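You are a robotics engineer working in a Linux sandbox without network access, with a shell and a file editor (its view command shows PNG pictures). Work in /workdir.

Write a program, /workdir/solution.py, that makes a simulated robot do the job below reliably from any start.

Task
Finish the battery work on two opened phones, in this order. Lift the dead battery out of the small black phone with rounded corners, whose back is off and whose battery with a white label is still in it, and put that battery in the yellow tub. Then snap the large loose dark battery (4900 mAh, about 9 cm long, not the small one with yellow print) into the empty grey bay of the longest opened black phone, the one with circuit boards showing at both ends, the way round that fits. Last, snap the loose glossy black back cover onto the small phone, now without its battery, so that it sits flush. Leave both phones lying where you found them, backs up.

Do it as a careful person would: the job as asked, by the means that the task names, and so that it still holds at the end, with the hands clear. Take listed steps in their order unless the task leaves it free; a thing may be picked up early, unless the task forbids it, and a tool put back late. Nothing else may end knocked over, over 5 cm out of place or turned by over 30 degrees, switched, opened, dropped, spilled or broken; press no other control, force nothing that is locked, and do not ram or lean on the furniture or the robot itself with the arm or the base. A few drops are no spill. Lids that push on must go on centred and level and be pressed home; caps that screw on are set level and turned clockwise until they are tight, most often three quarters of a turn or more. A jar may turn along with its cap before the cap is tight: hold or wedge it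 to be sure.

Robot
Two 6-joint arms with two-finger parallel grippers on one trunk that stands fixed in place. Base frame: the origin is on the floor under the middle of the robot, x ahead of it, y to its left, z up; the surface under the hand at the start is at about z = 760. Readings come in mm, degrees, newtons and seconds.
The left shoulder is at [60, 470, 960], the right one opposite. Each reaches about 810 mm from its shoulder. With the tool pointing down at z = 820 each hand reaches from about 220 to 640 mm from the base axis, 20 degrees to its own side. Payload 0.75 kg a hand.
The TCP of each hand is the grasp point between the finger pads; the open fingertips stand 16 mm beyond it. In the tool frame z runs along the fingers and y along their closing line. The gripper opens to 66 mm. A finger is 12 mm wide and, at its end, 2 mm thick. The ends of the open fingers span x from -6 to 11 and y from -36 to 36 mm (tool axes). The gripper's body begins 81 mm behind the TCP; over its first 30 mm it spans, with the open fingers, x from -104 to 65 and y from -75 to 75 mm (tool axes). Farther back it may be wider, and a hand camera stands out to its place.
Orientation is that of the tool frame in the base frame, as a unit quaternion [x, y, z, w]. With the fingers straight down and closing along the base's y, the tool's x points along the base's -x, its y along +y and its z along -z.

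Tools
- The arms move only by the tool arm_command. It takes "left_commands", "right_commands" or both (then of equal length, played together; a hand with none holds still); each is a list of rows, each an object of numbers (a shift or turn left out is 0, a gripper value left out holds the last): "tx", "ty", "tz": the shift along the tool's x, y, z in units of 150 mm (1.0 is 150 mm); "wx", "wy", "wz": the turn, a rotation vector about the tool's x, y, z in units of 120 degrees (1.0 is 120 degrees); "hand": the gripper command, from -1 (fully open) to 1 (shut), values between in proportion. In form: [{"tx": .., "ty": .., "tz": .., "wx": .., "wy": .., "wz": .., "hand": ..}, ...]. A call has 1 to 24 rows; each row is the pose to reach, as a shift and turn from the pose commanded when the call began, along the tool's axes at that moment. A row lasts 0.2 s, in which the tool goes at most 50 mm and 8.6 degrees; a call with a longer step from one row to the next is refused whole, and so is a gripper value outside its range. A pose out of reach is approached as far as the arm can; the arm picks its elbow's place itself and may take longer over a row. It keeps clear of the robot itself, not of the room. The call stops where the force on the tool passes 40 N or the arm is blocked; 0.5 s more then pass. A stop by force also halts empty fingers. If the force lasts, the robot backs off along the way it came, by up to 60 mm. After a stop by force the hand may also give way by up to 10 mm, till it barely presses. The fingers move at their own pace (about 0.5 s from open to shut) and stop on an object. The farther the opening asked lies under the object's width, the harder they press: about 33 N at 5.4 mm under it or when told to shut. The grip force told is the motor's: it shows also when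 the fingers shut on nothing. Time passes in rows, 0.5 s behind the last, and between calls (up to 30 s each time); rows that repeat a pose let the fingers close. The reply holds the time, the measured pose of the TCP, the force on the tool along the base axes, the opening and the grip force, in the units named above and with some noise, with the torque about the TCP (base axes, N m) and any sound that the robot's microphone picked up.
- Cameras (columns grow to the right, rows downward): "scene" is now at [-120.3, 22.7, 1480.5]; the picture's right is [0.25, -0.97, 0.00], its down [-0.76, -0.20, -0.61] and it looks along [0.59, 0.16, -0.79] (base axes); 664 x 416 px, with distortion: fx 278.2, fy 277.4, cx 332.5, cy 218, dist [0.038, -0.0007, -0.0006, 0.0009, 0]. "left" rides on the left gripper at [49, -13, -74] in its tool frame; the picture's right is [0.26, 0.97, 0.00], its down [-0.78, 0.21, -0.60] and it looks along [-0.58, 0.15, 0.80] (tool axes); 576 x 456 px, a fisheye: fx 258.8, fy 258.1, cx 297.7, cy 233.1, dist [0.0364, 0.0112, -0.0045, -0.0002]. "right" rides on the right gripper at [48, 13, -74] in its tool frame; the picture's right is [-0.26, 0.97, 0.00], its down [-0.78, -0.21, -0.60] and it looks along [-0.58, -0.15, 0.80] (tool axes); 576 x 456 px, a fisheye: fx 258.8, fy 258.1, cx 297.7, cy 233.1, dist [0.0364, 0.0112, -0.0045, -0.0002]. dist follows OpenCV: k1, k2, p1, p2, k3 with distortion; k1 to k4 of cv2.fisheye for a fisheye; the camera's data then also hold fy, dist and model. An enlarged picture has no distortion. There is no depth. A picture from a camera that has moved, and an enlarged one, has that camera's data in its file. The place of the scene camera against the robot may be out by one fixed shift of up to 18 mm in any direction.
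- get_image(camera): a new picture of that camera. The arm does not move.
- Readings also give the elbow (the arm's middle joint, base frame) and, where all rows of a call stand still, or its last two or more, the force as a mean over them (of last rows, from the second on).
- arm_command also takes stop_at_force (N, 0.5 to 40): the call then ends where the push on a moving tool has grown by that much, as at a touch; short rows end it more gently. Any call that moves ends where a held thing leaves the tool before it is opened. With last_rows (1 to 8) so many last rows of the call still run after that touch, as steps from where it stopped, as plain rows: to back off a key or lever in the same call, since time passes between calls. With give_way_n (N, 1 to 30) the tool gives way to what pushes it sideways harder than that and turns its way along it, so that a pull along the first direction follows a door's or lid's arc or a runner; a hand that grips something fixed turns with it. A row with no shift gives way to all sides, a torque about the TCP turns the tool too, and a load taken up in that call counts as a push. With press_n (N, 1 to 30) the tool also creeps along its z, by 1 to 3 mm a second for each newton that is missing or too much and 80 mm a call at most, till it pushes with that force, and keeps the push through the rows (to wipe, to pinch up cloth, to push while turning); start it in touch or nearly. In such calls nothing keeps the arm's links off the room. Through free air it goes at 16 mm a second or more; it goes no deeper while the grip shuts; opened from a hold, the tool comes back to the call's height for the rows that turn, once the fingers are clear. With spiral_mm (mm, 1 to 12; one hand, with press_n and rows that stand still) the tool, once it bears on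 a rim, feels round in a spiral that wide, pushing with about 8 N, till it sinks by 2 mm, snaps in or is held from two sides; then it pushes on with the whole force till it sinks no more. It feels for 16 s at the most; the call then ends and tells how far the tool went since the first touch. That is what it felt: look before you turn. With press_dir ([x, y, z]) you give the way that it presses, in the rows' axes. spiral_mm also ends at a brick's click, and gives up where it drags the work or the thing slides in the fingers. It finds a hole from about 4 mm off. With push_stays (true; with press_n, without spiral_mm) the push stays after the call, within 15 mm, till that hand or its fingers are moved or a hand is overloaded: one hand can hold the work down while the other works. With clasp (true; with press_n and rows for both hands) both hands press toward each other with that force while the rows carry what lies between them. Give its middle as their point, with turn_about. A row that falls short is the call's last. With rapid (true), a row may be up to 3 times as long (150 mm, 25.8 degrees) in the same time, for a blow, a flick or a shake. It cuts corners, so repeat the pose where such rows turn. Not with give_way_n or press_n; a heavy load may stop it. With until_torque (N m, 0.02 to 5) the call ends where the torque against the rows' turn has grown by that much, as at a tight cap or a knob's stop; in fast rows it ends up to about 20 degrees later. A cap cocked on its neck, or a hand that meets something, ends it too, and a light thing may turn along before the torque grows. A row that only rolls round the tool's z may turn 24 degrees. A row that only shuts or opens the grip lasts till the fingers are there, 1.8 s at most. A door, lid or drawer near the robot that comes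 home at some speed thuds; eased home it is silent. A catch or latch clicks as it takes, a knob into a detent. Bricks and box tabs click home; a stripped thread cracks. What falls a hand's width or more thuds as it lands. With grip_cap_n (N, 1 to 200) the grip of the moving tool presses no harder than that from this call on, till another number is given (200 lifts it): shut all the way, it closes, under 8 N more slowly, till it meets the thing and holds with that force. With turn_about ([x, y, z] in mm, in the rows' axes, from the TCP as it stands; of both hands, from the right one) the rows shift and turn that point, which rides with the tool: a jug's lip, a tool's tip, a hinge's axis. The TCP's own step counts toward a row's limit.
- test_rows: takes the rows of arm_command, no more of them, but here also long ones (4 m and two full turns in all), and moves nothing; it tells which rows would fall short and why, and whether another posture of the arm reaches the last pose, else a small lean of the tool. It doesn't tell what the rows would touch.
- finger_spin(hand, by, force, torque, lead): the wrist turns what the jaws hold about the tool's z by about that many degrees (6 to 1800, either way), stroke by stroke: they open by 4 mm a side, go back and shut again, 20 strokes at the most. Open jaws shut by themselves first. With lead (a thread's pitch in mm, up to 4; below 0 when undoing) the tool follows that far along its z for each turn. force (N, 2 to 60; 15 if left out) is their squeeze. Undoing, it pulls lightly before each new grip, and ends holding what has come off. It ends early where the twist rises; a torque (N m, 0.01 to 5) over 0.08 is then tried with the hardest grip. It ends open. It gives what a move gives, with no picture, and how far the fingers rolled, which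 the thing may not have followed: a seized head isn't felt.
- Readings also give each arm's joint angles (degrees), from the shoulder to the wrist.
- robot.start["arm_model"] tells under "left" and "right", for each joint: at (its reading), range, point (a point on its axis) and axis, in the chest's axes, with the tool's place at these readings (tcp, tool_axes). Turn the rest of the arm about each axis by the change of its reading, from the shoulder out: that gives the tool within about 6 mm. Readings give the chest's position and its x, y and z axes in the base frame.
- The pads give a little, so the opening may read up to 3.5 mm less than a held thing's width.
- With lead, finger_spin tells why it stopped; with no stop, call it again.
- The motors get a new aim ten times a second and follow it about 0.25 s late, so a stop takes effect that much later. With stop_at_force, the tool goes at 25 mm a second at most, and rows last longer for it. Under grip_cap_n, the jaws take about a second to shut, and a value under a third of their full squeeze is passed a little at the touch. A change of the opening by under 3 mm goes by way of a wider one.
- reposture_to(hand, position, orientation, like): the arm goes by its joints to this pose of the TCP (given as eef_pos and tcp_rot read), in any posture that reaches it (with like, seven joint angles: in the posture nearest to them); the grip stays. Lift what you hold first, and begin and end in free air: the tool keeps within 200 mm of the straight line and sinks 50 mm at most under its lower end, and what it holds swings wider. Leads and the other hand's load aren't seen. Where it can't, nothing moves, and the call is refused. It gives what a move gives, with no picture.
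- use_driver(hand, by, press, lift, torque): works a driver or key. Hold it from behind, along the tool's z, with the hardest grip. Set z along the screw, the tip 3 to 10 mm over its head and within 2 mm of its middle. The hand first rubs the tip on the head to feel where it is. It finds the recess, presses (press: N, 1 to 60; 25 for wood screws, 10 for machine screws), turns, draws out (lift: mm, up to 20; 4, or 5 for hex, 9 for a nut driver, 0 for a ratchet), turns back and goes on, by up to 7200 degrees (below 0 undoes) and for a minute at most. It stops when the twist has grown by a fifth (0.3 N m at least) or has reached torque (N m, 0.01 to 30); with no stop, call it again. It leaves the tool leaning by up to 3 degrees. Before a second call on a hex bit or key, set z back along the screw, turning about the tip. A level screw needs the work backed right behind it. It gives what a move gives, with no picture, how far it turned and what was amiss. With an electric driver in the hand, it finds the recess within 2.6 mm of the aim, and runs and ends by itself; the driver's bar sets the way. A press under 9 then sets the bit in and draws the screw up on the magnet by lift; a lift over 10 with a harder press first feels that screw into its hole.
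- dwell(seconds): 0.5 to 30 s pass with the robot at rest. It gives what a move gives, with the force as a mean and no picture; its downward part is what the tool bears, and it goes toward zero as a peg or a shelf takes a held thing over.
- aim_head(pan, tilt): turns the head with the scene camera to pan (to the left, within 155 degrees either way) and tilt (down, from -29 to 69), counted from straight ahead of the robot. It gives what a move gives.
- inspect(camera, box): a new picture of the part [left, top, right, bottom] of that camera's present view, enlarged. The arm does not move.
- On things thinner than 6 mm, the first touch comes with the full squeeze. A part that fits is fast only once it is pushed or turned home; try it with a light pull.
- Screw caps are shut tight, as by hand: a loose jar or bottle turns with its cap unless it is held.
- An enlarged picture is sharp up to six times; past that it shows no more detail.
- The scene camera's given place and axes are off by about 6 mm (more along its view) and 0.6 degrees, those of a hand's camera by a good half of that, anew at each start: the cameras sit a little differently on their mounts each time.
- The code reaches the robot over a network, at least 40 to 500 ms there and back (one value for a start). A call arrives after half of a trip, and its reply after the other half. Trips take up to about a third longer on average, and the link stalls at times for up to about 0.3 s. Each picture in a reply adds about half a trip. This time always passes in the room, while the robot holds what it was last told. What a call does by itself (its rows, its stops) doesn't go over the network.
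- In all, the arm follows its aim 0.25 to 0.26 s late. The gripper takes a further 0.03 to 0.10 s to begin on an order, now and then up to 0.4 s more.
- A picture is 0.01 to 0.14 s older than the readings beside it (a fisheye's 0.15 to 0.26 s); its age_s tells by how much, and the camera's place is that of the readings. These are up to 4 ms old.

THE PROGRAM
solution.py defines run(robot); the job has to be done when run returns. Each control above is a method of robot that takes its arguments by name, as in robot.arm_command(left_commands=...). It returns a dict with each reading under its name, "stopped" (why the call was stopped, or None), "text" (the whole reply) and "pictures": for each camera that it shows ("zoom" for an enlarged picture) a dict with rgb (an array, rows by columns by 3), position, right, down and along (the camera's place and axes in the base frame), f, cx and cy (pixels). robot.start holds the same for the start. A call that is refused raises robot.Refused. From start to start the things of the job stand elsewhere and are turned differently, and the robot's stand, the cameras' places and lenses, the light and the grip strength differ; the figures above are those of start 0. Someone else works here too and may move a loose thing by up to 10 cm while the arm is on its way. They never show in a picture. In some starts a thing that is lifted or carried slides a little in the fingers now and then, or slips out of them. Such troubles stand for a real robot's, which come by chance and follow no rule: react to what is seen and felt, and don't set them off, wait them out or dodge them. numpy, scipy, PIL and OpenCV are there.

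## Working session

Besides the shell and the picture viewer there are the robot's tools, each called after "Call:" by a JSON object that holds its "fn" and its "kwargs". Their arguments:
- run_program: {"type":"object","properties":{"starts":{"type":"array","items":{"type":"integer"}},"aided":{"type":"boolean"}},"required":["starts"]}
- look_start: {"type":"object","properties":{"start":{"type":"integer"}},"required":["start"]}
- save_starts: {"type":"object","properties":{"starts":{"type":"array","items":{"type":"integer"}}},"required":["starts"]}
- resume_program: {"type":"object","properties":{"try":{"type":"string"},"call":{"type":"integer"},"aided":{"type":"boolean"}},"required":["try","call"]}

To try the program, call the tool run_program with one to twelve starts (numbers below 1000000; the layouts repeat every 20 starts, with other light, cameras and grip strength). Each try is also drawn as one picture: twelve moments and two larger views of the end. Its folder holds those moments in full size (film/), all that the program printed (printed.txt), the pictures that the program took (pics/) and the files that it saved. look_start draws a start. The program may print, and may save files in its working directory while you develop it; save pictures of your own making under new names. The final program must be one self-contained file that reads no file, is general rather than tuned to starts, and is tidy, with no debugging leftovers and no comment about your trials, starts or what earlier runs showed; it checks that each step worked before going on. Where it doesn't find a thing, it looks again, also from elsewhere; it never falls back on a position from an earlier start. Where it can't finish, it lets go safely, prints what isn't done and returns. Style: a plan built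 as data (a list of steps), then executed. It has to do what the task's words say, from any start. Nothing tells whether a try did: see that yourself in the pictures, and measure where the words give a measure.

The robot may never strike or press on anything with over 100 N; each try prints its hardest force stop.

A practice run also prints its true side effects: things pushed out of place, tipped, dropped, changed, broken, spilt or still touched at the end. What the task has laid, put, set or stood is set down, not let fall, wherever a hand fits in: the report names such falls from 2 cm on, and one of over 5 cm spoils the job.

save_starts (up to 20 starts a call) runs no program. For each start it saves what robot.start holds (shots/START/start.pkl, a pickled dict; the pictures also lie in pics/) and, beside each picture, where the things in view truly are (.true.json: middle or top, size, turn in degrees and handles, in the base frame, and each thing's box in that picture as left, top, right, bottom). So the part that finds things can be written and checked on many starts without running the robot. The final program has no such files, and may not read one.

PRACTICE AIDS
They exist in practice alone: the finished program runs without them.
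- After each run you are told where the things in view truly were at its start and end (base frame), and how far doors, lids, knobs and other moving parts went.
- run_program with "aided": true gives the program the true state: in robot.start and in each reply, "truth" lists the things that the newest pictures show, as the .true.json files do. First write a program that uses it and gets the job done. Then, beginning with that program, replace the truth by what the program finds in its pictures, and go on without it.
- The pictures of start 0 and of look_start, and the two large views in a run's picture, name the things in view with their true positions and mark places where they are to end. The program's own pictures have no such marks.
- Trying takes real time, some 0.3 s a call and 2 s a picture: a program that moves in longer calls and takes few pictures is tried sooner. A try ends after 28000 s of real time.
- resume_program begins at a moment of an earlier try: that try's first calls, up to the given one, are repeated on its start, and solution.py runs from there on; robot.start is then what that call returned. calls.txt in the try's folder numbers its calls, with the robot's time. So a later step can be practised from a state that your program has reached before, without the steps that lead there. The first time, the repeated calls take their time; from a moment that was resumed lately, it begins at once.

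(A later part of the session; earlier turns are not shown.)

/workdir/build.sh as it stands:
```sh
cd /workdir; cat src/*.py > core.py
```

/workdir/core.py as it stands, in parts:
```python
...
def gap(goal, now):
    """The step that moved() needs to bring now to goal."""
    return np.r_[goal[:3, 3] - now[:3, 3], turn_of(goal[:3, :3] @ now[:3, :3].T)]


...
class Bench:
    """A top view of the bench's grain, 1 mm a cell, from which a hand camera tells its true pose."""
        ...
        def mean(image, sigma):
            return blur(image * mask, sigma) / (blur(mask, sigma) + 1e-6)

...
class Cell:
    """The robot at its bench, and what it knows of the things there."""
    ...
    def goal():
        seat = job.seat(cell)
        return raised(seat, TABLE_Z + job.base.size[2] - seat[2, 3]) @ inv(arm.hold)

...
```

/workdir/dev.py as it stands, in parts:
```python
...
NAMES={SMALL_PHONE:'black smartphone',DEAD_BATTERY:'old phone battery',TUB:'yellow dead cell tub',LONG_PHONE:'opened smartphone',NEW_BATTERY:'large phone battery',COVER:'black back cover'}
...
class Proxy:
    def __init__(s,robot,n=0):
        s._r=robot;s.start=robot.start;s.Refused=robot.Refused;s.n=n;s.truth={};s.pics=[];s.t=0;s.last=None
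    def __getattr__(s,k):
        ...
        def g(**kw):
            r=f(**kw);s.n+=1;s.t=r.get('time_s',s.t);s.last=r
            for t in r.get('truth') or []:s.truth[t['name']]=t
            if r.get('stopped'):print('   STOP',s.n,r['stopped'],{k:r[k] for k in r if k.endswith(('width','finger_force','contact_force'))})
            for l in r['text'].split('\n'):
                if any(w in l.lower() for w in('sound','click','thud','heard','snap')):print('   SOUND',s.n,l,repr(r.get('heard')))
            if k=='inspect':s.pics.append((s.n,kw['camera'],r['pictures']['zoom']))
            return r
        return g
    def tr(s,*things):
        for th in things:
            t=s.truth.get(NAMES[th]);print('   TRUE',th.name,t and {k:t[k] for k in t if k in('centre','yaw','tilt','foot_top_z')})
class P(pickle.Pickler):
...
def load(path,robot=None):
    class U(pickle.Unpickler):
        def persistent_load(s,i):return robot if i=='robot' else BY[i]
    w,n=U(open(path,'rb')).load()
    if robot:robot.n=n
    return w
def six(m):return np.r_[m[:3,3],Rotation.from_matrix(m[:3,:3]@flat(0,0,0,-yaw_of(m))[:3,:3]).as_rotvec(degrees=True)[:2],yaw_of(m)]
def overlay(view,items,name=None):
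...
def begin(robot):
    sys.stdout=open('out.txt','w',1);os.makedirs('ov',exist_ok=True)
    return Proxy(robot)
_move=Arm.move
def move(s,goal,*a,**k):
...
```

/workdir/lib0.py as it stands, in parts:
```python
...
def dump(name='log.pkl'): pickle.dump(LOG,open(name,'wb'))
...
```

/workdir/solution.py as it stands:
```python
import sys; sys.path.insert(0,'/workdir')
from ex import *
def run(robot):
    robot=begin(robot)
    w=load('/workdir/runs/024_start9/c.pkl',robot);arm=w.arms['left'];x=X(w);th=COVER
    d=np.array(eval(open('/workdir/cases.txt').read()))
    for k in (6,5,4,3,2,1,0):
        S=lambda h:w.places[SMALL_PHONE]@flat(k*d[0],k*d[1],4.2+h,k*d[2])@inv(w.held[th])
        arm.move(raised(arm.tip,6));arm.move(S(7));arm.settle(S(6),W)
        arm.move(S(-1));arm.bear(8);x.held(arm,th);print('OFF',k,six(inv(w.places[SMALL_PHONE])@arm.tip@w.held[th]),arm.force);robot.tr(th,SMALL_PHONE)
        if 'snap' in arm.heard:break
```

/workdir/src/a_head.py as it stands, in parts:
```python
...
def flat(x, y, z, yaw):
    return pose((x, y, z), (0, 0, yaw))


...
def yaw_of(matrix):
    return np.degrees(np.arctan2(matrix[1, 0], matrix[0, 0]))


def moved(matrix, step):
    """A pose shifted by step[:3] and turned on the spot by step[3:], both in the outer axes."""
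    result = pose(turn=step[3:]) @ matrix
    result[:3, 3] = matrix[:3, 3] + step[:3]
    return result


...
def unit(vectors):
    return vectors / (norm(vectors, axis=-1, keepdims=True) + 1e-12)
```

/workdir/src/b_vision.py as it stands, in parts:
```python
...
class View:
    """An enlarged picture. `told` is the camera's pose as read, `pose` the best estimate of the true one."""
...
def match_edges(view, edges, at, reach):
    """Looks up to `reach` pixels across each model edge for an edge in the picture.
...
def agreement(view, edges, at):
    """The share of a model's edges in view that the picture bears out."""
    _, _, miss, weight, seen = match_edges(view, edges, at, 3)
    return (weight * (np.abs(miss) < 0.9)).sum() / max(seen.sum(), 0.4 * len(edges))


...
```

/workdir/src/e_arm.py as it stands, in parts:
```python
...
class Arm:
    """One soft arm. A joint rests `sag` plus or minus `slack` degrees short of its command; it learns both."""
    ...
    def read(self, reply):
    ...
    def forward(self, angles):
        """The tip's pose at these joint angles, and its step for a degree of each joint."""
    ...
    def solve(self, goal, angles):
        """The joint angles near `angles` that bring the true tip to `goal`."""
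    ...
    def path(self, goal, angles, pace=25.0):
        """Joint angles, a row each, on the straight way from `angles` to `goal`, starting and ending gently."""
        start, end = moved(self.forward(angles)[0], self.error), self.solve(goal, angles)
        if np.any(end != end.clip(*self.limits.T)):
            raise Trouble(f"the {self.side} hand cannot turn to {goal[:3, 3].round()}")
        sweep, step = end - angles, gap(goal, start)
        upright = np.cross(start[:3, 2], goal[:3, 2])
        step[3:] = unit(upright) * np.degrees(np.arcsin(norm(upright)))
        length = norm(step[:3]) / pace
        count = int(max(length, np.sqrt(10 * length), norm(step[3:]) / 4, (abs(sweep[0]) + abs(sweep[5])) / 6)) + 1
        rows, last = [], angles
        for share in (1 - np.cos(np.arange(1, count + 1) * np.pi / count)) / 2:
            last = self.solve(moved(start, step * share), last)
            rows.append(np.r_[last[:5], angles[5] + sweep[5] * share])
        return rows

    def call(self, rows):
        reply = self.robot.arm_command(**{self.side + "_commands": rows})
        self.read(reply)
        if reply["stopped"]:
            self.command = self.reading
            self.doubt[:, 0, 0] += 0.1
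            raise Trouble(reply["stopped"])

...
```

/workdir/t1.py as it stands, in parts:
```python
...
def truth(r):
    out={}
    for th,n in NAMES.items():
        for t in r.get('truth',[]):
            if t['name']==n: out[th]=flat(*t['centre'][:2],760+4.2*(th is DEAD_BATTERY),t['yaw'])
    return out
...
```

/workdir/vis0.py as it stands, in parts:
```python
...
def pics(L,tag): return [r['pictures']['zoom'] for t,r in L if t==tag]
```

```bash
    raise Trouble(f"the {job.part.name} does not come down on its seat")


# ---------------------------------------------------------------- the steps

@dataclass
class Job:
    """A part and its seat in or on a base."""
    part: Thing
    base: Thing
    offset: tuple
    snapped: bool = False

    def seat(self, cell):
        return cell.places[self.base] @ pose(self.offset)

    def on_seat(self, cell, within=2.5):
        miss = gap(cell.places[self.part], self.seat(cell))
        return max(norm(miss[:2]), norm(miss[3:])) < within


def get_ready(cell, _):
    for arm in cell.arms:
        cell.calibrate_hand(arm)


def put_in_tub(cell, job):
    cell.find(job.part, TUB, SMALL_PHONE)
    if cell.in_tub(cell.places[job.part]):
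        above = flat(*cell.places[TUB][:2, 3], TABLE_Z + 110, 0)
        arm = min(cell.arms, key=lambda arm: arm.stretch(above))
        arm.move(arm.leaning(above))
    else:
        arm = pick(cell, job)
        for _ in range(3):
            cell.travel(arm, raised(pose_in_tub(cell, arm), 76))
            if cell.see(arm, TUB):
                break
        goal = pose_in_tub(cell, arm)
        for height in (70, 14):
            arm.move(raised(goal, height))
        arm.lower(goal)
        last = arm.tip @ arm.hold
        release(cell, arm, flat(*last[:2, 3], TABLE_Z + 2, yaw_of(last)))
        arm.move(raised(goal, 90))
    cell.see(arm, job.part)
    cell.see(arm, TUB)
    if not cell.in_tub(cell.places[job.part]):
        raise Trouble(f"the {job.part.name} is not in the tub")
    cell.things.remove(job.part)


def snap_in(cell, job):
    part = job.part
    cell.find(part, job.base)
    if job.snapped or job.on_seat(cell, 6):
        arm, grasp = choose_grasp(cell, cell.arms, job)[:2]
        arm.grip(66)
        for height in (105, 26):
            cell.travel(arm, arm.leaning(raised(cell.places[part] @ grasp, height)))
            check_seat(cell, arm, job)
    if not job.snapped and not job.on_seat(cell):
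        arm = pick(cell, job)
        arm.sound = ""
        lay_on_seat(cell, arm, job)
        job.snapped = "snap" in arm.sound
        if not check_seat(cell, arm, job) and not job.snapped:
            raise Trouble(f"the {part.name} lies off its seat")
    top = pose(carry(cell.places[part], np.array([0, 0, part.size[2]])), turn_of(arm.tip))
    arm.grip(0)
    arm.move(raised(top, 8))
    arm.lower(top)
    for force in (6, 14, 24):
        arm.bear(force)
        job.snapped |= "snap" in arm.sound
        if job.snapped:
            break
    arm.move(raised(top, 30))
    arm.grip(66)
    cell.see(arm, part)
    if not job.snapped:
        raise Trouble(f"the {part.name} did not snap in")
    cell.things.remove(part)


def check_seat(cell, arm, job):
    cell.see(arm, job.part)
    cell.locate(cell.look(arm), job.base)
    return job.on_seat(cell)


def make_plan():
    return [
        ("get both hands and their cameras ready", get_ready, None),
        ("lift the dead battery out and put it in the tub", put_in_tub, Job(DEAD_BATTERY, TUB, (0, 0, 2))),
        ("snap the large battery into the long phone", snap_in, Job(NEW_BATTERY, LONG_PHONE, (-2, -11, 3))),
        ("snap the back cover onto the small phone", snap_in, Job(COVER, SMALL_PHONE, (0, 0, 4.2))),
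    ]


def succeeds(cell, action, *arguments):
    try:
        action(cell, *arguments)
        return True
    except (Trouble, cell.robot.Refused, np.linalg.LinAlgError, cv2.error) as trouble:
        print(f"Trouble: {trouble}")
        return False


def run(robot):
    cell, plan = Cell(robot), make_plan()
    for number, (text, action, job) in enumerate(plan):
        for _ in range(ATTEMPTS):
            done = succeeds(cell, action, job)
            clear = any(succeeds(cell, clear_hands) for _ in range(4))
            if done or not clear:
                break
        if not done:
            print("Not done: " + "; ".join(step[0] for step in plan[number:]))
            return
        print(f"Done: {text}")
E
python3 - <<'E'
p='/workdir/src/a_head.py';s=open(p).read()
s=s.replace('from itertools import product','from itertools import cycle, product').replace('TABLE_Z = 760.0\n','TABLE_Z = 760.0\nATTEMPTS = 8        # at each step of the plan\n')
open(p,'w').write(s)
p='/workdir/src/c_things.py';s=open(p).read()
s=s.replace('DEAD_BATTERY = Thing','BATTERY_BED = pose((0, -12, 4.2))\nDEAD_BATTERY = Thing')
open(p,'w').write(s)
E
sh build.sh; wc -l core.py; python3 -c "import core"
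```

```text
1176 core.py
```

```bash
cd /workdir && python3 - <<'E'
p='src/e_arm.py';s=open(p).read()
a=s.index("        sweep, step = end - angles, gap(goal, start)");b=s.index("    def call(")
s=s[:a]+'''        tilt = np.cross(start[:3, 2], goal[:3, 2])
        step = np.r_[gap(goal, start)[:3], unit(tilt) * np.degrees(np.arcsin(norm(tilt)))]
        roll = yaw_of(inv(moved(start, step)) @ goal)
        roll += 360 * round((rates[5] @ (end - angles) - roll) / 360)      # the way round that the wrist allows
        length = norm(step[:3]) / pace
        count = int(max(length, np.sqrt(10 * length), norm(step[3:]) / 4, abs(roll) / 5.5)) + 1
        rows = [angles]
        for share in (1 - np.cos(np.arange(1, count + 1) * np.pi / count)) / 2:
            rows.append(self.solve(moved(start, step * share) @ flat(0, 0, 0, roll * share), rows[-1]))
        return rows[1:]

'''+s[b:]
s=s.replace('''        start, end = moved(self.forward(angles)[0], self.error), self.solve(goal, angles)
''','''        reading, rates = self.forward(angles)
        start, end = moved(reading, self.error), self.solve(goal, angles)
''')
open(p,'w').write(s)

s=open('dev.py').read()
a=s.index('_move=Arm.move')
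s=s[:a]+'''def wrap(cls,name):
    old=getattr(cls,name)
    def deco(f):
        setattr(cls,name,lambda *a,**k:f(old,*a,**k))
    return deco
def F(arm):return arm.robot.last[arm.side+'_contact_force'] if arm.side+'_contact_force' in arm.robot.last else ''
@wrap(Arm,'move')
def _(old,s,goal,*a,**k):
    old(s,goal,*a,**k);print(f'  {s.robot.n} t{s.robot.t} move',s.side,six(goal).round(1),'miss',gap(s.tip,goal).round(1),'F',F(s),'w',s.opening,k or '')
@wrap(Arm,'nudge')
def _(old,s,goal):
    old(s,goal);print(f'    {s.robot.n} nudge miss',gap(s.tip,goal).round(1),'F',F(s))
@wrap(Arm,'bear')
def _(old,s,f):
    old(s,f);print(f'  {s.robot.n} bear',f,six(s.tip),'F',F(s))
@wrap(Arm,'grip')
def _(old,s,f):
    old(s,f);print(f'  {s.robot.n} grip',s.side,f,s.opening)
@wrap(Bench,'align')
def _(old,s,v):
    r=old(s,v);Bench.area=r[1];return r
@wrap(Cell,'look')
def _(old,s,arm):
    e=arm.error.copy();t=time.process_time();v=old(s,arm)
    print(f'  {s.robot.n} look',arm.side,'tip',six(arm.tip).round(1),'derr',(arm.error-e).round(1),'area',Bench.area,'cpu %.1f'%(time.process_time()-t),'WEAK'*int(Bench.area<1500));return v
def record(r,view,thing,at,kind):
    if RECORD:r.views.append(dict(n=r.n,kind=kind,thing=thing.name,at=at,pose=view.pose,f=view.f,centre=view.centre,open=cv2.imencode('.png',view.open)[1],rgb=cv2.imencode('.png',view.rgb.clip(0,255).round().astype(np.uint8))[1]))
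def unrecord(d):
    v=View.__new__(View);v.pose=v.told=d['pose'];v.f=d['f'];v.centre=d['centre'];v.open=cv2.imdecode(d['open'],0);v.rgb=cv2.imdecode(d['rgb'],1).astype(np.float32);return v
RECORD=True
_mh=Cell.measure_hold
def mh(view,arm):
    at=arm.hold
    try:
        at=_mh(view,arm);return at
    finally:
        print('     hold',arm.load.name,six(at),'score %.2f'%agreement(view,arm.load.edges,at));overlay(view,[(arm.load.edges,at)],f'ov/{arm.robot.n:03d}_hold.jpg');record(arm.robot,view,arm.load,at,'hold')
Cell.measure_hold=staticmethod(mh)
@wrap(Cell,'resting')
def _(old,s,view,thing,g):
    r=old(s,view,thing,g);s.tried.append((view,*r));return r
@wrap(Cell,'locate')
def _(old,s,view,thing,*a,**k):
    s.tried=[];g=s.places.get(thing);t=time.process_time();ok=old(s,view,thing,*a,**k);scene=view.rgb.shape[1]>800
    if s.tried:
        v,at,sc=max(s.tried,key=lambda x:x[2])
        print('     locate','S' if scene else 'H',thing.name,'ok' if ok else 'NOT FOUND',six(at).round(1),'d','' if g is None else gap(at,g)[[0,1,2,5]].round(1),'scores',[round(float(x[2]),2) for x in s.tried],'seen %.2f'%match_edges(v,thing.edges,at,3)[4].mean(),'cpu %.1f'%(time.process_time()-t))
        if not scene:overlay(v,[(thing.edges,at)],f'ov/{s.robot.n:03d}_{thing.name.split()[0]}.jpg');record(s.robot,v,thing,at,'ok' if ok else 'no')
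    s.tried=[];return ok
@wrap(Cell,'panorama')
def _(old,s):
    Cell.pan=old(s);return Cell.pan
@wrap(Cell,'survey')
def _(old,s):
    try:old(s)
    finally:overlay(Cell.pan,[(t.edges,a) for t,a in s.places.items()],f'ov/{s.robot.n:03d}_pan.jpg');print('  head',s.head_error)
def step(name):
    @wrap(core,name)
    def _(old,cell,*a,**k):
        print('>>',name,'call',cell.robot.n)
        if name in('put_in_tub','snap_in','lay_on_seat'):P(open(f'cp{cell.robot.n}.pkl','wb')).dump(((cell,*a),cell.robot.n))
        try:return old(cell,*a,**k)
        finally:
            for x in a:
                if isinstance(x,Job):cell.robot.tr(x.part,x.base)
for n in('pick','lever_out','set_down','lay_on_seat','put_in_tub','snap_in'):step(n)
@wrap(core,'choose_grasp')
def _(old,*a):
    t=time.process_time();r=old(*a);print('  grasp',r[0].side,six(r[1]),r[2:],'cpu %.1f'%(time.process_time()-t));return r
def main(robot,f=core.run):
    robot=begin(robot)
    try:f(robot)
    except BaseException:
        import traceback;traceback.print_exc(file=sys.stdout);raise
    finally:pickle.dump(robot.views,open('views.pkl','wb'));print('END calls',robot.n,'cpu',time.process_time())
'''
s=s.replace("s.pics=[];","s.views=[];").replace("            if k=='inspect':s.pics.append((s.n,kw['camera'],r['pictures']['zoom']))\n","")
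s=s.replace("t=s.truth.get(NAMES[th]);print('   TRUE'","t=s.truth.get(NAMES[th]);t and print('   TRUE'")
open('dev.py','w').write(s)
E
sh build.sh; cat > dev_solution.py <<'E'
import sys; sys.path.insert(0,'/workdir')
import dev
def run(robot):
    dev.main(robot)
E
cp dev_solution.py solution.py; python3 -c "import dev"; df -h . | tail -1; du -sh runs
```

```text
/dev/vda        252G  2.2G   79G   3% /
706M	runs
```

Call:
{"fn": "run_program", "kwargs": {"starts": [9], "aided": true}}

```text
start 9: the program ran to its end; ended at 232 s after 132 calls; force stops 0; side effects: none; picture: runs/028_start9/film.png
truly, at the start (base frame, mm): black smartphone middle [460.0, 100.0, 762.0], turned -90.0 degrees; old phone battery middle [448.0, 100.0, 766.0], turned -90.0 degrees; yellow dead cell tub middle [420.0, -40.0, 790.0], turned -90.0 degrees; opened smartphone middle [430.0, -311.0, 764.0], turned -163.0 degrees; black back cover middle [320.0, 120.0, 763.0], turned 0.0 degrees; large phone battery middle [310.0, -200.0, 762.0], turned 0.0 degrees; steel screw tray middle [575.0, 170.0, 766.0], turned -86.0 degrees; white phone frame middle [627.0, -270.0, 764.0], turned -63.0 degrees; red socket switch middle [600.0, 353.0, 798.0], turned to -12.0 degrees (shut -12.0, open 12.0)
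truly, at the end (base frame, mm): black smartphone middle [461.0, 98.0, 762.0], turned -90.0 degrees; old phone battery middle [401.0, -57.0, 764.0], turned 177.0 degrees; yellow dead cell tub middle [418.0, -35.0, 790.0], turned -92.0 degrees; opened smartphone middle [429.0, -311.0, 764.0], turned -163.0 degrees; large phone battery middle [428.0, -300.0, 765.0], turned -163.0 degrees; red socket switch middle [600.0, 353.0, 798.0], turned to -12.0 degrees (shut -12.0, open 12.0); black back cover middle [461.0, 98.0, 767.0], turned -90.0 degrees; main circuit board middle [640.0, -419.0, 761.0], turned -91.0 degrees; steel screw tray middle [575.0, 170.0, 766.0], turned -86.0 degrees
truly, parts that move: red socket switch turns from -12 (shut) to 12 (open) degrees: -12 at the start, -12 to -12 on the way, -12 at the end
```

```bash
cd /workdir; cat runs/028_start9/out.txt | sed -E 's/ +/ /g' | grep -v nudge | cut -c1-170 | head -170
```

```text
 1 grip left 40 40.0
 2 t5.1 move left [ 330. 390. 1040. 0. -21. 0.] miss [-1.5 -0.2 4.9 -0.3 -0.2 -0.3] F [-2.2, 1.2, -1.3] w 40.0 
 4 grip right 40 40.0
 5 t9.9 move right [ 330. -390. 1040. 0. -21. 0.] miss [-1.1 0.1 3.5 0.2 -0.2 0.4] F [0.3, -1.6, 2.9] w 40.0 
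Done: get both hands and their cameras ready
>> put_in_tub call 6
 locate S yellow tub ok [425.3 -40.9 760. -0. -0. 90.2] d [-0. 0. 0. 0.] scores [0.89] seen 1.00 cpu 0.0
 locate S dead battery ok [456.3 99.4 760. -0. -0. -89.8] d scores [0.62, 0.97] seen 1.00 cpu 3.0
 locate S long phone ok [ 436.2 -312.2 760. -0. 0. -162.6] d [ 0. 0. -0. 0.] scores [0.89] seen 1.00 cpu 0.0
 locate S small phone ok [464.8 99.2 760. 0. -0. -89.8] d [ 0. 0. 0. -0.] scores [0.9] seen 1.00 cpu 0.0
 locate S large battery ok [ 313.8 -200.4 763. 0. 0. 0.1] d [-1.9 0.9 3. -0. ] scores [1.0] seen 1.00 cpu 0.0
 locate S back cover ok [321.5 117.8 764.7 -0. 0. 0.3] d scores [0.92] seen 1.00 cpu 1.6
 head [ 0. 0. -16.78 0.46 0.19 -0. ]
>> pick call 14
 grasp left [ 0. 0. 1.67 -0. -20. 180. ] (55, np.True_) cpu 0.5
 15 grip left 66 65.9
 16 t35.3 move left [456.3 99.4 866.7 -20. -0.1 90.2] miss [ -5.2 1.2 -11.7 1. 1.7 0.4] F [-6.6, 6.0, -2.0] w 65.9 
 17 look left tip [458. 100.5 858.4 -20.5 2.1 93.7] derr [ 6.9 -0. 3.5 -1.4 1.5 2. ] area 42284 cpu 0.5 
 locate H dead battery ok [452.4 99. 762. -0. 0. -90. ] d [-3.8 -0.3 2. -0.2] scores [0.97] seen 1.00 cpu 0.0
 grasp left [ 0. 0. 1.67 -0. -20. 180. ] (55, np.True_) cpu 0.6
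 18 t39.4 move left [452.4 99. 789.7 -20. -0. 90. ] miss [-0.6 1. -1.1 0.2 0.2 -0.1] F [-4.7, 3.3, -0.9] w 65.9 
 19 look left tip [452.2 100.5 788.1 -19.7 -0. 90.4] derr [ 0.4 0.5 -0.5 0.1 -0.2 0.4] area 14639 cpu 0.2 
 locate H dead battery ok [452.8 99. 764.2 0. -0. -89.8] d [ 0.3 -0. 2.2 0.1] scores [0.97] seen 1.00 cpu 0.0
 20 t42.0 move left [452.8 99. 775.1 -20. -0.1 90.2] miss [ 0.5 -0.4 2.2 -0.1 -0.1 0.2] F [-2.8, 2.8, -0.1] w 65.9 
 22 t45.6 move left [452.8 99. 764.4 -20. -0.1 90.2] miss [-0.6 -0.1 2.6 -0.1 -0.2 -0. ] F [-9.6, 7.2, 1.6] w 65.9 {'free': False}
 23 look left tip [452.3 99.2 767. -20.2 -0.1 90.2] derr [ 0.2 0.3 0. -0.1 0.1 0.1] area 9337 cpu 0.1 
 locate H dead battery ok [453.4 98.4 764.2 -0. 0. -89.6] d [ 0.6 -0.7 -0. 0.2] scores [0.91] seen 1.00 cpu 0.0
 24 grip left 0 54.0
>> lever_out call 24
 25 t49.5 move left [453.1 99.3 774.2 -20.6 9.2 93.9] miss [ 1.9 0.3 3.5 -0.3 -0.4 -0.1] F [1.9, 0.8, 2.4] w 54.0 {'free': False}
 26 bear 2 [455.08 99.56 777.35 -20.79 8.68 93.46] F [-1.2, 1.4, -0.1]
 SOUND 27 heard: pop 'pop'
 27 bear 4 [455.33 100.07 776.43 -20.7 8.57 93.76] F [-1.5, 1.0, -1.5]
 28 t55.8 move left [452.6 99.2 782.3 -20.3 -0.1 90.2] miss [-1.8 1.6 -4.2 0.3 0.4 0.1] F [7.9, -5.4, -4.1] w 54.0 
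 29 t58.0 move left [422.5 99.2 791.3 -20.3 -0.1 90.2] miss [-0. 1.1 -0.5 0.1 0.2 0.1] F [1.6, -1.8, -3.6] w 54.0 
 hold dead battery [ 0.03 0.22 -2.99 -0.03 -20.63 -179.9 ] score 0.95
 30 look left tip [422.3 100.1 790.8 -20. -0.1 90.3] derr [-0.3 -0.1 0. 0.1 -0.1 -0.1] area 12068 cpu 0.2 
 locate H small phone ok [465.2 97.2 760. -0. -0. -90.3] d [ 0.4 -2. 0. -0.5] scores [1.0] seen 0.47 cpu 0.0
 TRUE dead battery {'centre': [417.0, 100.0, 790.0], 'yaw': -90.0, 'tilt': 1, 'foot_top_z': [788.0, 793.0]}
 TRUE yellow tub {'centre': [420.0, -40.0, 790.0], 'yaw': -90.0, 'tilt': 0, 'foot_top_z': [760.0, 820.0]}
 31 t61.7 move left [422.3 100.1 858.6 -20. -0.1 90.3] miss [-0.9 0.6 -0. -0. -0.1 -0.4] F [-6.2, 4.2, -2.7] w 54.0 
 32 t66.8 move left [408.3 -59.2 858.6 -24.6 3.3 -4.7] miss [ 0.2 -0.9 -4.4 0.3 -0. -0.2] F [11.2, -14.6, 1.0] w 54.0 
 hold dead battery [ -0.07 0.26 -3.17 -0.03 -20.27 -179.83] score 0.97
 33 look left tip [407.6 -59.2 854.6 -24. 4.4 -5.9] derr [-0.9 0.8 0.3 0.2 0.7 -0.9] area 39412 cpu 0.4 
 locate H yellow tub ok [425.3 -41.1 760. 0. 0. 90.1] d [ 0. -0.1 -0. -0.1] scores [0.86] seen 0.59 cpu 0.0
 34 t69.5 move left [408.5 -59.4 852.3 -23.7 3.4 -4.7] miss [ 1. 0.8 -1.9 0.3 -0.1 0.2] F [-6.0, 7.4, -3.2] w 54.0 
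 35 t72.0 move left [408.5 -59.4 796.3 -23.7 3.4 -4.7] miss [-1. -0.5 3.7 -0. -0.1 -0.1] F [-7.9, 8.5, -1.9] w 54.0 
 36 t74.1 move left [408.5 -59.4 780.8 -23.7 3.4 -4.7] miss [-0.9 1.1 3.6 0. 0. 0.3] F [-10.3, 14.7, 0.4] w 54.0 {'free': False}
 37 t76.0 move left [408.5 -59.4 780.3 -23.7 3.4 -4.7] miss [-1. 1.2 2.5 0.1 0.2 0.1] F [-1.1, 1.7, -0.9] w 54.0 {'free': False}
 38 grip left 61.0 61.0
 39 t80.4 move left [408.5 -59.4 872.3 -23.7 3.4 -4.7] miss [ 0.1 -0.2 -1.5 0.1 0.5 -0. ] F [5.2, -6.4, 1.0] w 61.0 
 40 look left tip [408.1 -59.8 870.6 -23.5 4. -4.8] derr [-0.5 -0.2 -0.2 0.1 -0. -0.1] area 50852 cpu 0.3 
 locate H dead battery ok [406.4 -57.7 760. -0. -0. 177.6] d [-0.7 1.4 -2. -6.4] scores [1.0] seen 1.00 cpu 0.0
 41 look left tip [408.2 -59.7 870.6 -23.6 4. -4.8] derr [ 0.1 0. 0. -0. -0. 0. ] area 51919 cpu 0.4 
 locate H yellow tub ok [423.4 -35.9 760. 0. 0. 87.7] d [-1.9 5.2 -0. -2.4] scores [0.31, 0.71, 0.88] seen 0.79 cpu 0.8
 TRUE dead battery {'centre': [401.0, -57.0, 764.0], 'yaw': 177.0, 'tilt': 0, 'foot_top_z': [762.0, 766.0]}
 TRUE yellow tub {'centre': [418.0, -35.0, 790.0], 'yaw': -92.0, 'tilt': 0, 'foot_top_z': [760.0, 820.0]}
 42 t87.9 move left [ 330. 390. 1040. 0. -21. 0.] miss [-2.8 0.2 6.5 -1.1 -1.5 -0.1] F [-3.6, 5.1, -1.7] w 61.0 
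Done: lift the dead battery out and put it in the tub
>> snap_in call 42
 locate S yellow tub ok [424.7 -35.5 760. -0. -0. 87.7] d [1.3 0.4 0. 0. ] scores [0.91] seen 1.00 cpu 0.0
 locate S long phone ok [ 437.5 -312.1 760. -0. -0. -162.7] d [ 1.3 0.1 0. -0. ] scores [0.89] seen 1.00 cpu 0.0
 locate S small phone ok [466.8 97.6 760. -0. -0. -90.3] d [ 1.6 0.4 -0. 0.1] scores [0.97] seen 1.00 cpu 0.0
 locate S large battery ok [ 315. -200.1 763. 0. 0. 0.1] d [ 1.1 0.3 0. -0. ] scores [1.0] seen 1.00 cpu 0.0
 locate S back cover ok [322.7 118.4 764.7 -0. 0. 0.3] d [ 1.3 0.6 0. -0. ] scores [0.9] seen 1.00 cpu 0.0
 head [ 0. 0. -16.78 0.46 0.19 -0. ]
>> pick call 50
 grasp right [ 0. 0. 0. 0. 0. -90.] (62, np.True_) cpu 0.2
 51 grip right 73 65.9
 52 t98.3 move right [ 315. -200.1 868. 0. 0. -89.9] miss [-2. -3.5 -6.4 -0.9 0.9 -0.2] F [4.7, 3.6, -0.7] w 65.9 
 53 look right tip [ 317.4 -198.9 863.7 1.2 1. -90.7] derr [ 4.5 4.7 2.1 2.1 0.1 -0.7] area 40797 cpu 0.4 
 locate H large battery ok [ 316.8 -201.1 760. -0. 0. 0.1] d [ 1.8 -1. -3. -0. ] scores [1.0] seen 1.00 cpu 0.0
 grasp right [ 0. 0. 0. 0. 0. -90.] (62, np.True_) cpu 0.1
 54 t102.0 move right [ 316.8 -201.1 786. -0. 0. -89.9] miss [-3. -1.2 0.4 -0.4 0.2 -0.2] F [0.3, 0.6, -2.1] w 65.9 
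 55 look right tip [ 314.2 -202.1 785.9 -0.5 0.3 -90.3] derr [ 0.5 0.2 -0.5 -0.1 0. -0.2] area 15595 cpu 0.2 
 locate H large battery ok [ 316.8 -201.1 760. -0. 0. 0.1] d [ 0.1 -0.1 -0. 0. ] scores [1.0] seen 1.00 cpu 0.0
 56 t104.6 move right [ 316.8 -201.1 769.5 -0. 0. -89.9] miss [-0.8 -0.5 -0.7 -0.2 0.1 -0.1] F [-4.6, -4.2, -2.0] w 65.9 
 58 t108.2 move right [ 316.8 -201.1 758.5 -0. 0. -89.9] miss [ 0.5 0. 2.7 0.2 -0.3 -0.1] F [-6.4, -6.6, 0.8] w 65.9 {'free': False}
 59 look right tip [ 317.4 -200.8 761. 0.1 -0.5 -90. ] derr [-0. 0.3 -0.2 -0.1 -0.2 -0. ] area 10772 cpu 0.1 
 locate H large battery ok [ 316.8 -201.1 760. -0. 0. 0.1] d [-0. 0. 0. 0.] scores [0.98] seen 0.91 cpu 0.0
 60 grip right 0 61.3
 61 t112.7 move right [ 318. -199.9 785.2 0.3 -0.6 -90. ] miss [ 0.2 -0.1 0.3 0.2 -0. 0.2] F [-0.5, 0.2, -0.8] w 61.3 
 TRUE large battery {'centre': [311.0, -200.0, 787.0], 'yaw': 0.0, 'tilt': 0, 'foot_top_z': [784.0, 789.0]}
 TRUE long phone {'centre': [430.0, -311.0, 764.0], 'yaw': -163.0, 'tilt': 0, 'foot_top_z': [760.0, 768.0]}
>> lay_on_seat call 61
 hold large battery [ 0.46 -0.15 -0.9 -0.21 -0.26 90.15] score 0.98
 62 look right tip [ 318.1 -200.1 785.7 0.6 -0.4 -89.8] derr [-0.1 -0.2 0.1 0.1 0.2 -0. ] area 12955 cpu 0.1 
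 64 t123.4 move right [ 401.1 -362.1 792.5 -0.3 0.1 107.2] miss [-0.5 0.9 -1.1 -0. 0.2 0.1] F [-0.6, 0.2, -2.0] w 61.3 
 hold large battery [ 0.47 -0.13 -0.93 -0.27 -0.18 90.2 ] score 0.96
 65 look right tip [ 403.6 -366.8 790.6 -0.9 -0.5 107.3] derr [ 3. -5.6 -0.9 -0.6 -0.8 0.1] area 9483 cpu 0.2 
 locate H long phone ok [ 437.6 -312.2 760. 0. 0. -162.8] d [ 0.1 -0.1 0. -0.1] scores [0.92] seen 0.54 cpu 0.0
 66 t126.7 move right [ 436.3 -301.6 784.5 -0.3 0.2 107. ] miss [ 0.4 -1.3 -2.4 -0.2 0.3 -0.2] F [-2.3, -1.2, -1.4] w 61.3 
 hold large battery [ 0.46 -0.13 -0.92 -0.37 -0.29 90.18] score 0.94
 67 look right tip [ 435.9 -302. 782.1 -0.2 0.5 106.8] derr [-0.8 0.8 -0. 0.2 0. 0. ] area 7572 cpu 0.2 
 locate H long phone ok [ 437.4 -312.3 760. 0. 0. -162.8] d [-0.2 -0.1 -0. 0. ] scores [0.73] seen 0.31 cpu 0.0
 68 t129.1 move right [ 436.1 -301.7 774.5 -0.4 0.3 107.1] miss [ 0.7 1.3 -0.4 0.2 -0.2 0. ] F [6.7, 3.6, -1.7] w 61.3 
 70 t132.5 move right [ 436.1 -301.7 767. -0.4 0.3 107.1] miss [ 1. 0.7 1.2 0.2 -0.2 0.1] F [-1.0, -1.0, -1.9] w 61.3 {'free': False}
 hold large battery [ 0.41 -0.19 -0.33 -0.46 0.56 90.13] score 0.87
 71 look right tip [ 437.2 -300.9 768.4 -0.3 0. 107. ] derr [ 0.1 0.1 0.1 -0.1 -0.1 -0.1] area 5121 cpu 0.1 
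 locate H long phone ok [ 437.4 -312.3 760. 0. 0. -162.8] d [-0. 0. 0. -0.] scores [0.96] seen 0.46 cpu 0.0
 72 t134.8 move right [ 435.6 -301.8 773.9 0.4 0.6 107.1] miss [ 0.2 0.1 -0.2 0.1 -0.2 0.1] F [-0.6, -0.3, -3.4] w 61.3 
 73 t136.7 move right [ 435.6 -301.8 766.4 0.4 0.6 107.1] miss [ 1.5 0.8 2.8 0.3 -0.5 0. ] F [0.4, 0.0, 0.2] w 61.3 {'free': False}
 hold large battery [ 0.21 -0.22 -0.52 -0.41 0.17 90.37] score 0.89
 74 look right tip [ 437.3 -301.2 769. 0.6 0.2 107. ] derr [ 0.1 -0.2 -0.2 -0. 0.1 -0.1] area 5115 cpu 0.2 
 locate H long phone ok [ 437.4 -312.2 760. 0. 0. -162.8] d [-0. 0. 0. -0.] scores [0.94] seen 0.45 cpu 0.0
 75 t139.2 move right [ 435.1 -301.7 774.1 0. 0.4 106.8] miss [ 0.8 1.4 -0.1 0.4 -0.2 -0. ] F [7.9, 4.5, -1.6] w 61.3 
 77 t142.5 move right [ 435.1 -301.7 766.6 0. 0.4 106.8] miss [ 0.3 -0.5 1.7 -0.1 -0.2 -0.2] F [1.0, -0.2, 0.8] w 61.3 {'free': False}
 hold large battery [ 0.28 -0.27 -0.16 -0.4 1.01 90.45] score 0.84
 78 look right tip [ 435.1 -302.1 768.6 -0. 0.3 106.7] derr [-0.3 0.1 0.2 0. -0. 0.1] area 4839 cpu 0.2 
 locate H long phone ok [ 437.5 -312.2 760. 0. 0. -162.8] d [ 0.1 0.1 -0. 0. ] scores [0.96] seen 0.46 cpu 0.0
 79 grip right 68.3 65.9
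 80 t146.4 move right [ 435.1 -301.9 790.6 0. 0.3 106.7] miss [ 0.1 -0. 0.5 -0. -0.1 0. ] F [6.8, 3.1, -1.8] w 65.9 
 TRUE large battery {'centre': [428.0, -300.0, 766.0], 'yaw': -163.0, 'tilt': 0, 'foot_top_z': [764.0, 768.0]}
 TRUE long phone {'centre': [430.0, -311.0, 764.0], 'yaw': -163.0, 'tilt': 0, 'foot_top_z': [760.0, 768.0]}
 81 look right tip [ 435.3 -302. 790.7 0. 0.2 106.8] derr [ 0.1 -0.1 -0.3 0.1 0.1 0.1] area 9525 cpu 0.1 
 locate H large battery ok [ 435.5 -301.1 764. 0. -0. -162.6] d [-0.7 -0.1 1. 0.2] scores [0.85] seen 1.00 cpu 0.0
 82 look right tip [ 435.4 -301.9 790.8 0.1 0.2 106.8] derr [ 0. 0. 0.1 0. 0. -0. ] area 9622 cpu 0.2 
 locate H long phone ok [ 437.2 -312.2 760. 0. 0. -162.7] d [-0.2 -0. -0. 0.1] scores [0.99] seen 0.59 cpu 0.0
 83 grip right 0 0.0
 84 t151.0 move right [ 435.5 -301.1 776.5 0.1 0.2 106.8] miss [ 0. 0.6 1.6 -0.1 -0.1 -0.1] F [-1.5, -0.9, -1.9] w 0.0 
 85 t153.1 move right [ 435.5 -301.1 767. 0.1 0.2 106.8] miss [-0. 0.4 1.7 0.2 -0.3 0.2] F [-3.1, -1.4, -0.3] w 0.0 {'free': False}
 SOUND 86 heard: snap 'snap'
 86 bear 6 [ 435.15 -300.44 767.79 0.33 -0.02 107.12] F [0.9, -0.2, -2.7]
 87 t157.4 move right [ 435.5 -301.1 798.5 0.1 0.2 106.8] miss [ 0.6 -0.2 -0.2 -0.1 0.1 -0.1] F [-4.5, -2.8, -3.3] w 0.0 
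 88 grip right 66 65.9
 89 look right tip [ 436. -301.1 798.5 0. 0.3 106.8] derr [0. 0.2 0.1 0. 0. 0. ] area 11609 cpu 0.1 
 locate H large battery ok [ 435.2 -301.3 763. 0. 0. -162.6] d [-0.2 -0.1 -1. 0. ] scores [0.85] seen 1.00 cpu 0.1
 TRUE large battery {'centre': [428.0, -300.0, 765.0], 'yaw': -163.0, 'tilt': 0, 'foot_top_z': [763.0, 767.0]}
 TRUE long phone {'centre': [429.0, -311.0, 764.0], 'yaw': -163.0, 'tilt': 0, 'foot_top_z': [760.0, 768.0]}
 90 t162.0 move right [ 436. -301.1 855. 0. 0.3 106.8] miss [-0.3 0.7 -0.2 0. 0.1 0.2] F [-3.5, -0.6, -3.4] w 65.9 
 92 t168.6 move right [ 330. -390. 1040. 0. -21. 0.] miss [-0.7 -0.1 5. 0.4 -0.8 -0. ] F [1.2, -1.9, 2.2] w 65.9 
Done: snap the large battery into the long phone
>> snap_in call 92
 locate S yellow tub ok [421.7 -36. 760. -0. 0. 87.8] d [-3. -0.5 -0. 0.1] scores [0.89] seen 1.00 cpu 0.0
 locate S long phone ok [ 433.8 -312.4 760. 0. 0. -162.5] d [-3.4 -0.2 -0. 0.2] scores [0.95] seen 0.60 cpu 0.0
 locate S small phone ok [463.4 96.7 760. -0. 0. -90.3] d [-3.4 -0.9 -0. -0. ] scores [0.97] seen 1.00 cpu 0.0
 locate S back cover ok [322.9 118.3 760. -0. 0. 0.3] d [ 0.2 -0.1 -4.7 -0. ] scores [0.94] seen 1.00 cpu 0.0
 head [ 0. 0. -16.78 0.46 0.19 -0. ]
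>> pick call 100
 grasp left [ 0. 0. 0. 0. 0. 90.] (57, np.True_) cpu 0.1
 101 grip left 68 65.9
 102 t179.3 move left [322.9 118.3 865. -0. 0. 90.3] miss [-2.5 2.6 -8.7 1.4 0.6 -0.5] F [-0.2, 1.5, -3.1] w 65.9 
 103 look left tip [317.4 119.5 853.3 1.5 0.3 90.7] derr [-3. -1.4 -2.9 0.2 -0.3 1. ] area 38261 cpu 0.3 
 locate H back cover ok [323.3 118.4 760. -0. -0. 0.6] d [0.4 0.1 0. 0.4] scores [0.78] seen 1.00 cpu 0.0
 grasp left [ 0. 0. 0. 0. 0. 90.] (57, np.True_) cpu 0.1
 104 t182.8 move left [323.3 118.4 786. -0. -0. 90.6] miss [-0.1 1.1 -0.4 0.1 0. 0. ] F [0.8, -2.0, -3.6] w 65.9 
 105 look left tip [323.6 120.1 786.2 0.2 -0.1 91. ] derr [ 0.4 0.6 0.6 0.2 -0.1 0.3] area 13938 cpu 0.2 
 locate H back cover ok [323.2 118.3 760. -0. -0. 0.7] d [-0. -0.1 -0. 0. ] scores [0.77] seen 1.00 cpu 0.0
 106 t185.4 move left [323.2 118.3 771. -0. -0. 90.7] miss [-0.4 0.6 1. 0. 0.2 -0.1] F [1.1, -2.8, -3.6] w 65.9 
 107 t187.5 move left [323.2 118.3 758.5 -0. -0. 90.7] miss [-1. 1.5 2. -0. 0. -0. ] F [-1.7, 3.9, -2.0] w 65.9 {'free': False}
 108 look left tip [322.5 119.9 760.7 0. -0.2 90.7] derr [ 0.2 0.1 0.2 0. -0.2 0.1] area 9141 cpu 0.1 
 locate H back cover ok [323.2 118.3 760. -0. 0. 0.6] d [-0. -0. 0. -0.] scores [0.7, 0.71, 0.71] seen 1.00 cpu 1.3
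 109 grip left 0 55.9
 110 t193.0 move left [322.3 119.4 784.9 -0.1 -0.1 90.8] miss [-0.4 1.1 2.1 -0.1 -0.1 -0.2] F [-2.2, -0.2, -1.9] w 55.9 
 TRUE back cover {'centre': [318.0, 120.0, 789.0], 'yaw': 0.0, 'tilt': 0, 'foot_top_z': [786.0, 793.0]}
 TRUE small phone {'centre': [460.0, 98.0, 762.0], 'yaw': -90.0, 'tilt': 0, 'foot_top_z': [760.0, 764.0]}
>> lay_on_seat call 110
 hold back cover [ -1.5 0.24 0.04 0.12 0.34 -90.04] score 0.76
 111 look left tip [322. 120. 786.6 -0.3 -0. 90.5] derr [ 0.1 -0.5 -0.4 -0.1 0.2 -0.1] area 8505 cpu 0.8 
 112 t199.0 move left [499.9 157.1 788.2 -0.1 -0.3 -0.3] miss [-0.8 0.2 -2.9 0. 0.4 0.4] F [3.9, -1.2, -0.7] w 55.9 
 hold back cover [ -1.58 0.17 -0.13 0.1 0.04 -89.92] score 0.86
 113 look left tip [497. 157.9 785.2 -0.7 0.3 -0.2] derr [-2.1 0.6 -0.1 -0.6 0.2 -0.3] area 5215 cpu 0.3 
 locate H small phone ok [463.4 97. 760. 0. -0. -89.9] d [ 0. 0.3 -0. 0.4] scores [0.89] seen 0.56 cpu 0.0
 114 t202.4 move left [465. 96.8 780.3 -0.1 -0. 0. ] miss [-0.5 -0.8 -0.2 0.1 -0. -0.1] F [-2.9, 2.8, -0.4] w 55.9 
 hold back cover [ -1.54 0.18 -0.19 0.08 0.02 -89.92] score 0.88
 115 look left tip [464.7 96.2 780.4 0.1 -0.1 -0.3] derr [ 0.2 0.2 0.3 0.1 -0. -0.2] area 7564 cpu 0.1 
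 locate H small phone NOT FOUND [463.4 97. 760. 0. 0. -89.9] d [-0. -0. 0. 0.] scores [0.0] seen 0.00 cpu 0.0
 116 t204.9 move left [464.9 96.8 770.4 -0.1 -0. 0. ] miss [ 0.1 0.4 -0.7 -0. 0. -0.1] F [8.9, -8.8, 0.0] w 55.9 
 117 t207.0 move left [464.9 96.8 762.9 -0.1 -0. 0. ] miss [-0.2 0.4 3.1 -0.1 -0.2 -0.1] F [-12.2, 12.6, 0.9] w 55.9 {'free': False}
 118 t208.9 move left [464.9 96.8 762.4 -0.1 -0. 0. ] miss [ 0.6 -0.3 3.3 -0.3 -0.2 -0. ] F [-3.0, 2.7, 0.6] w 55.9 {'free': False}
```

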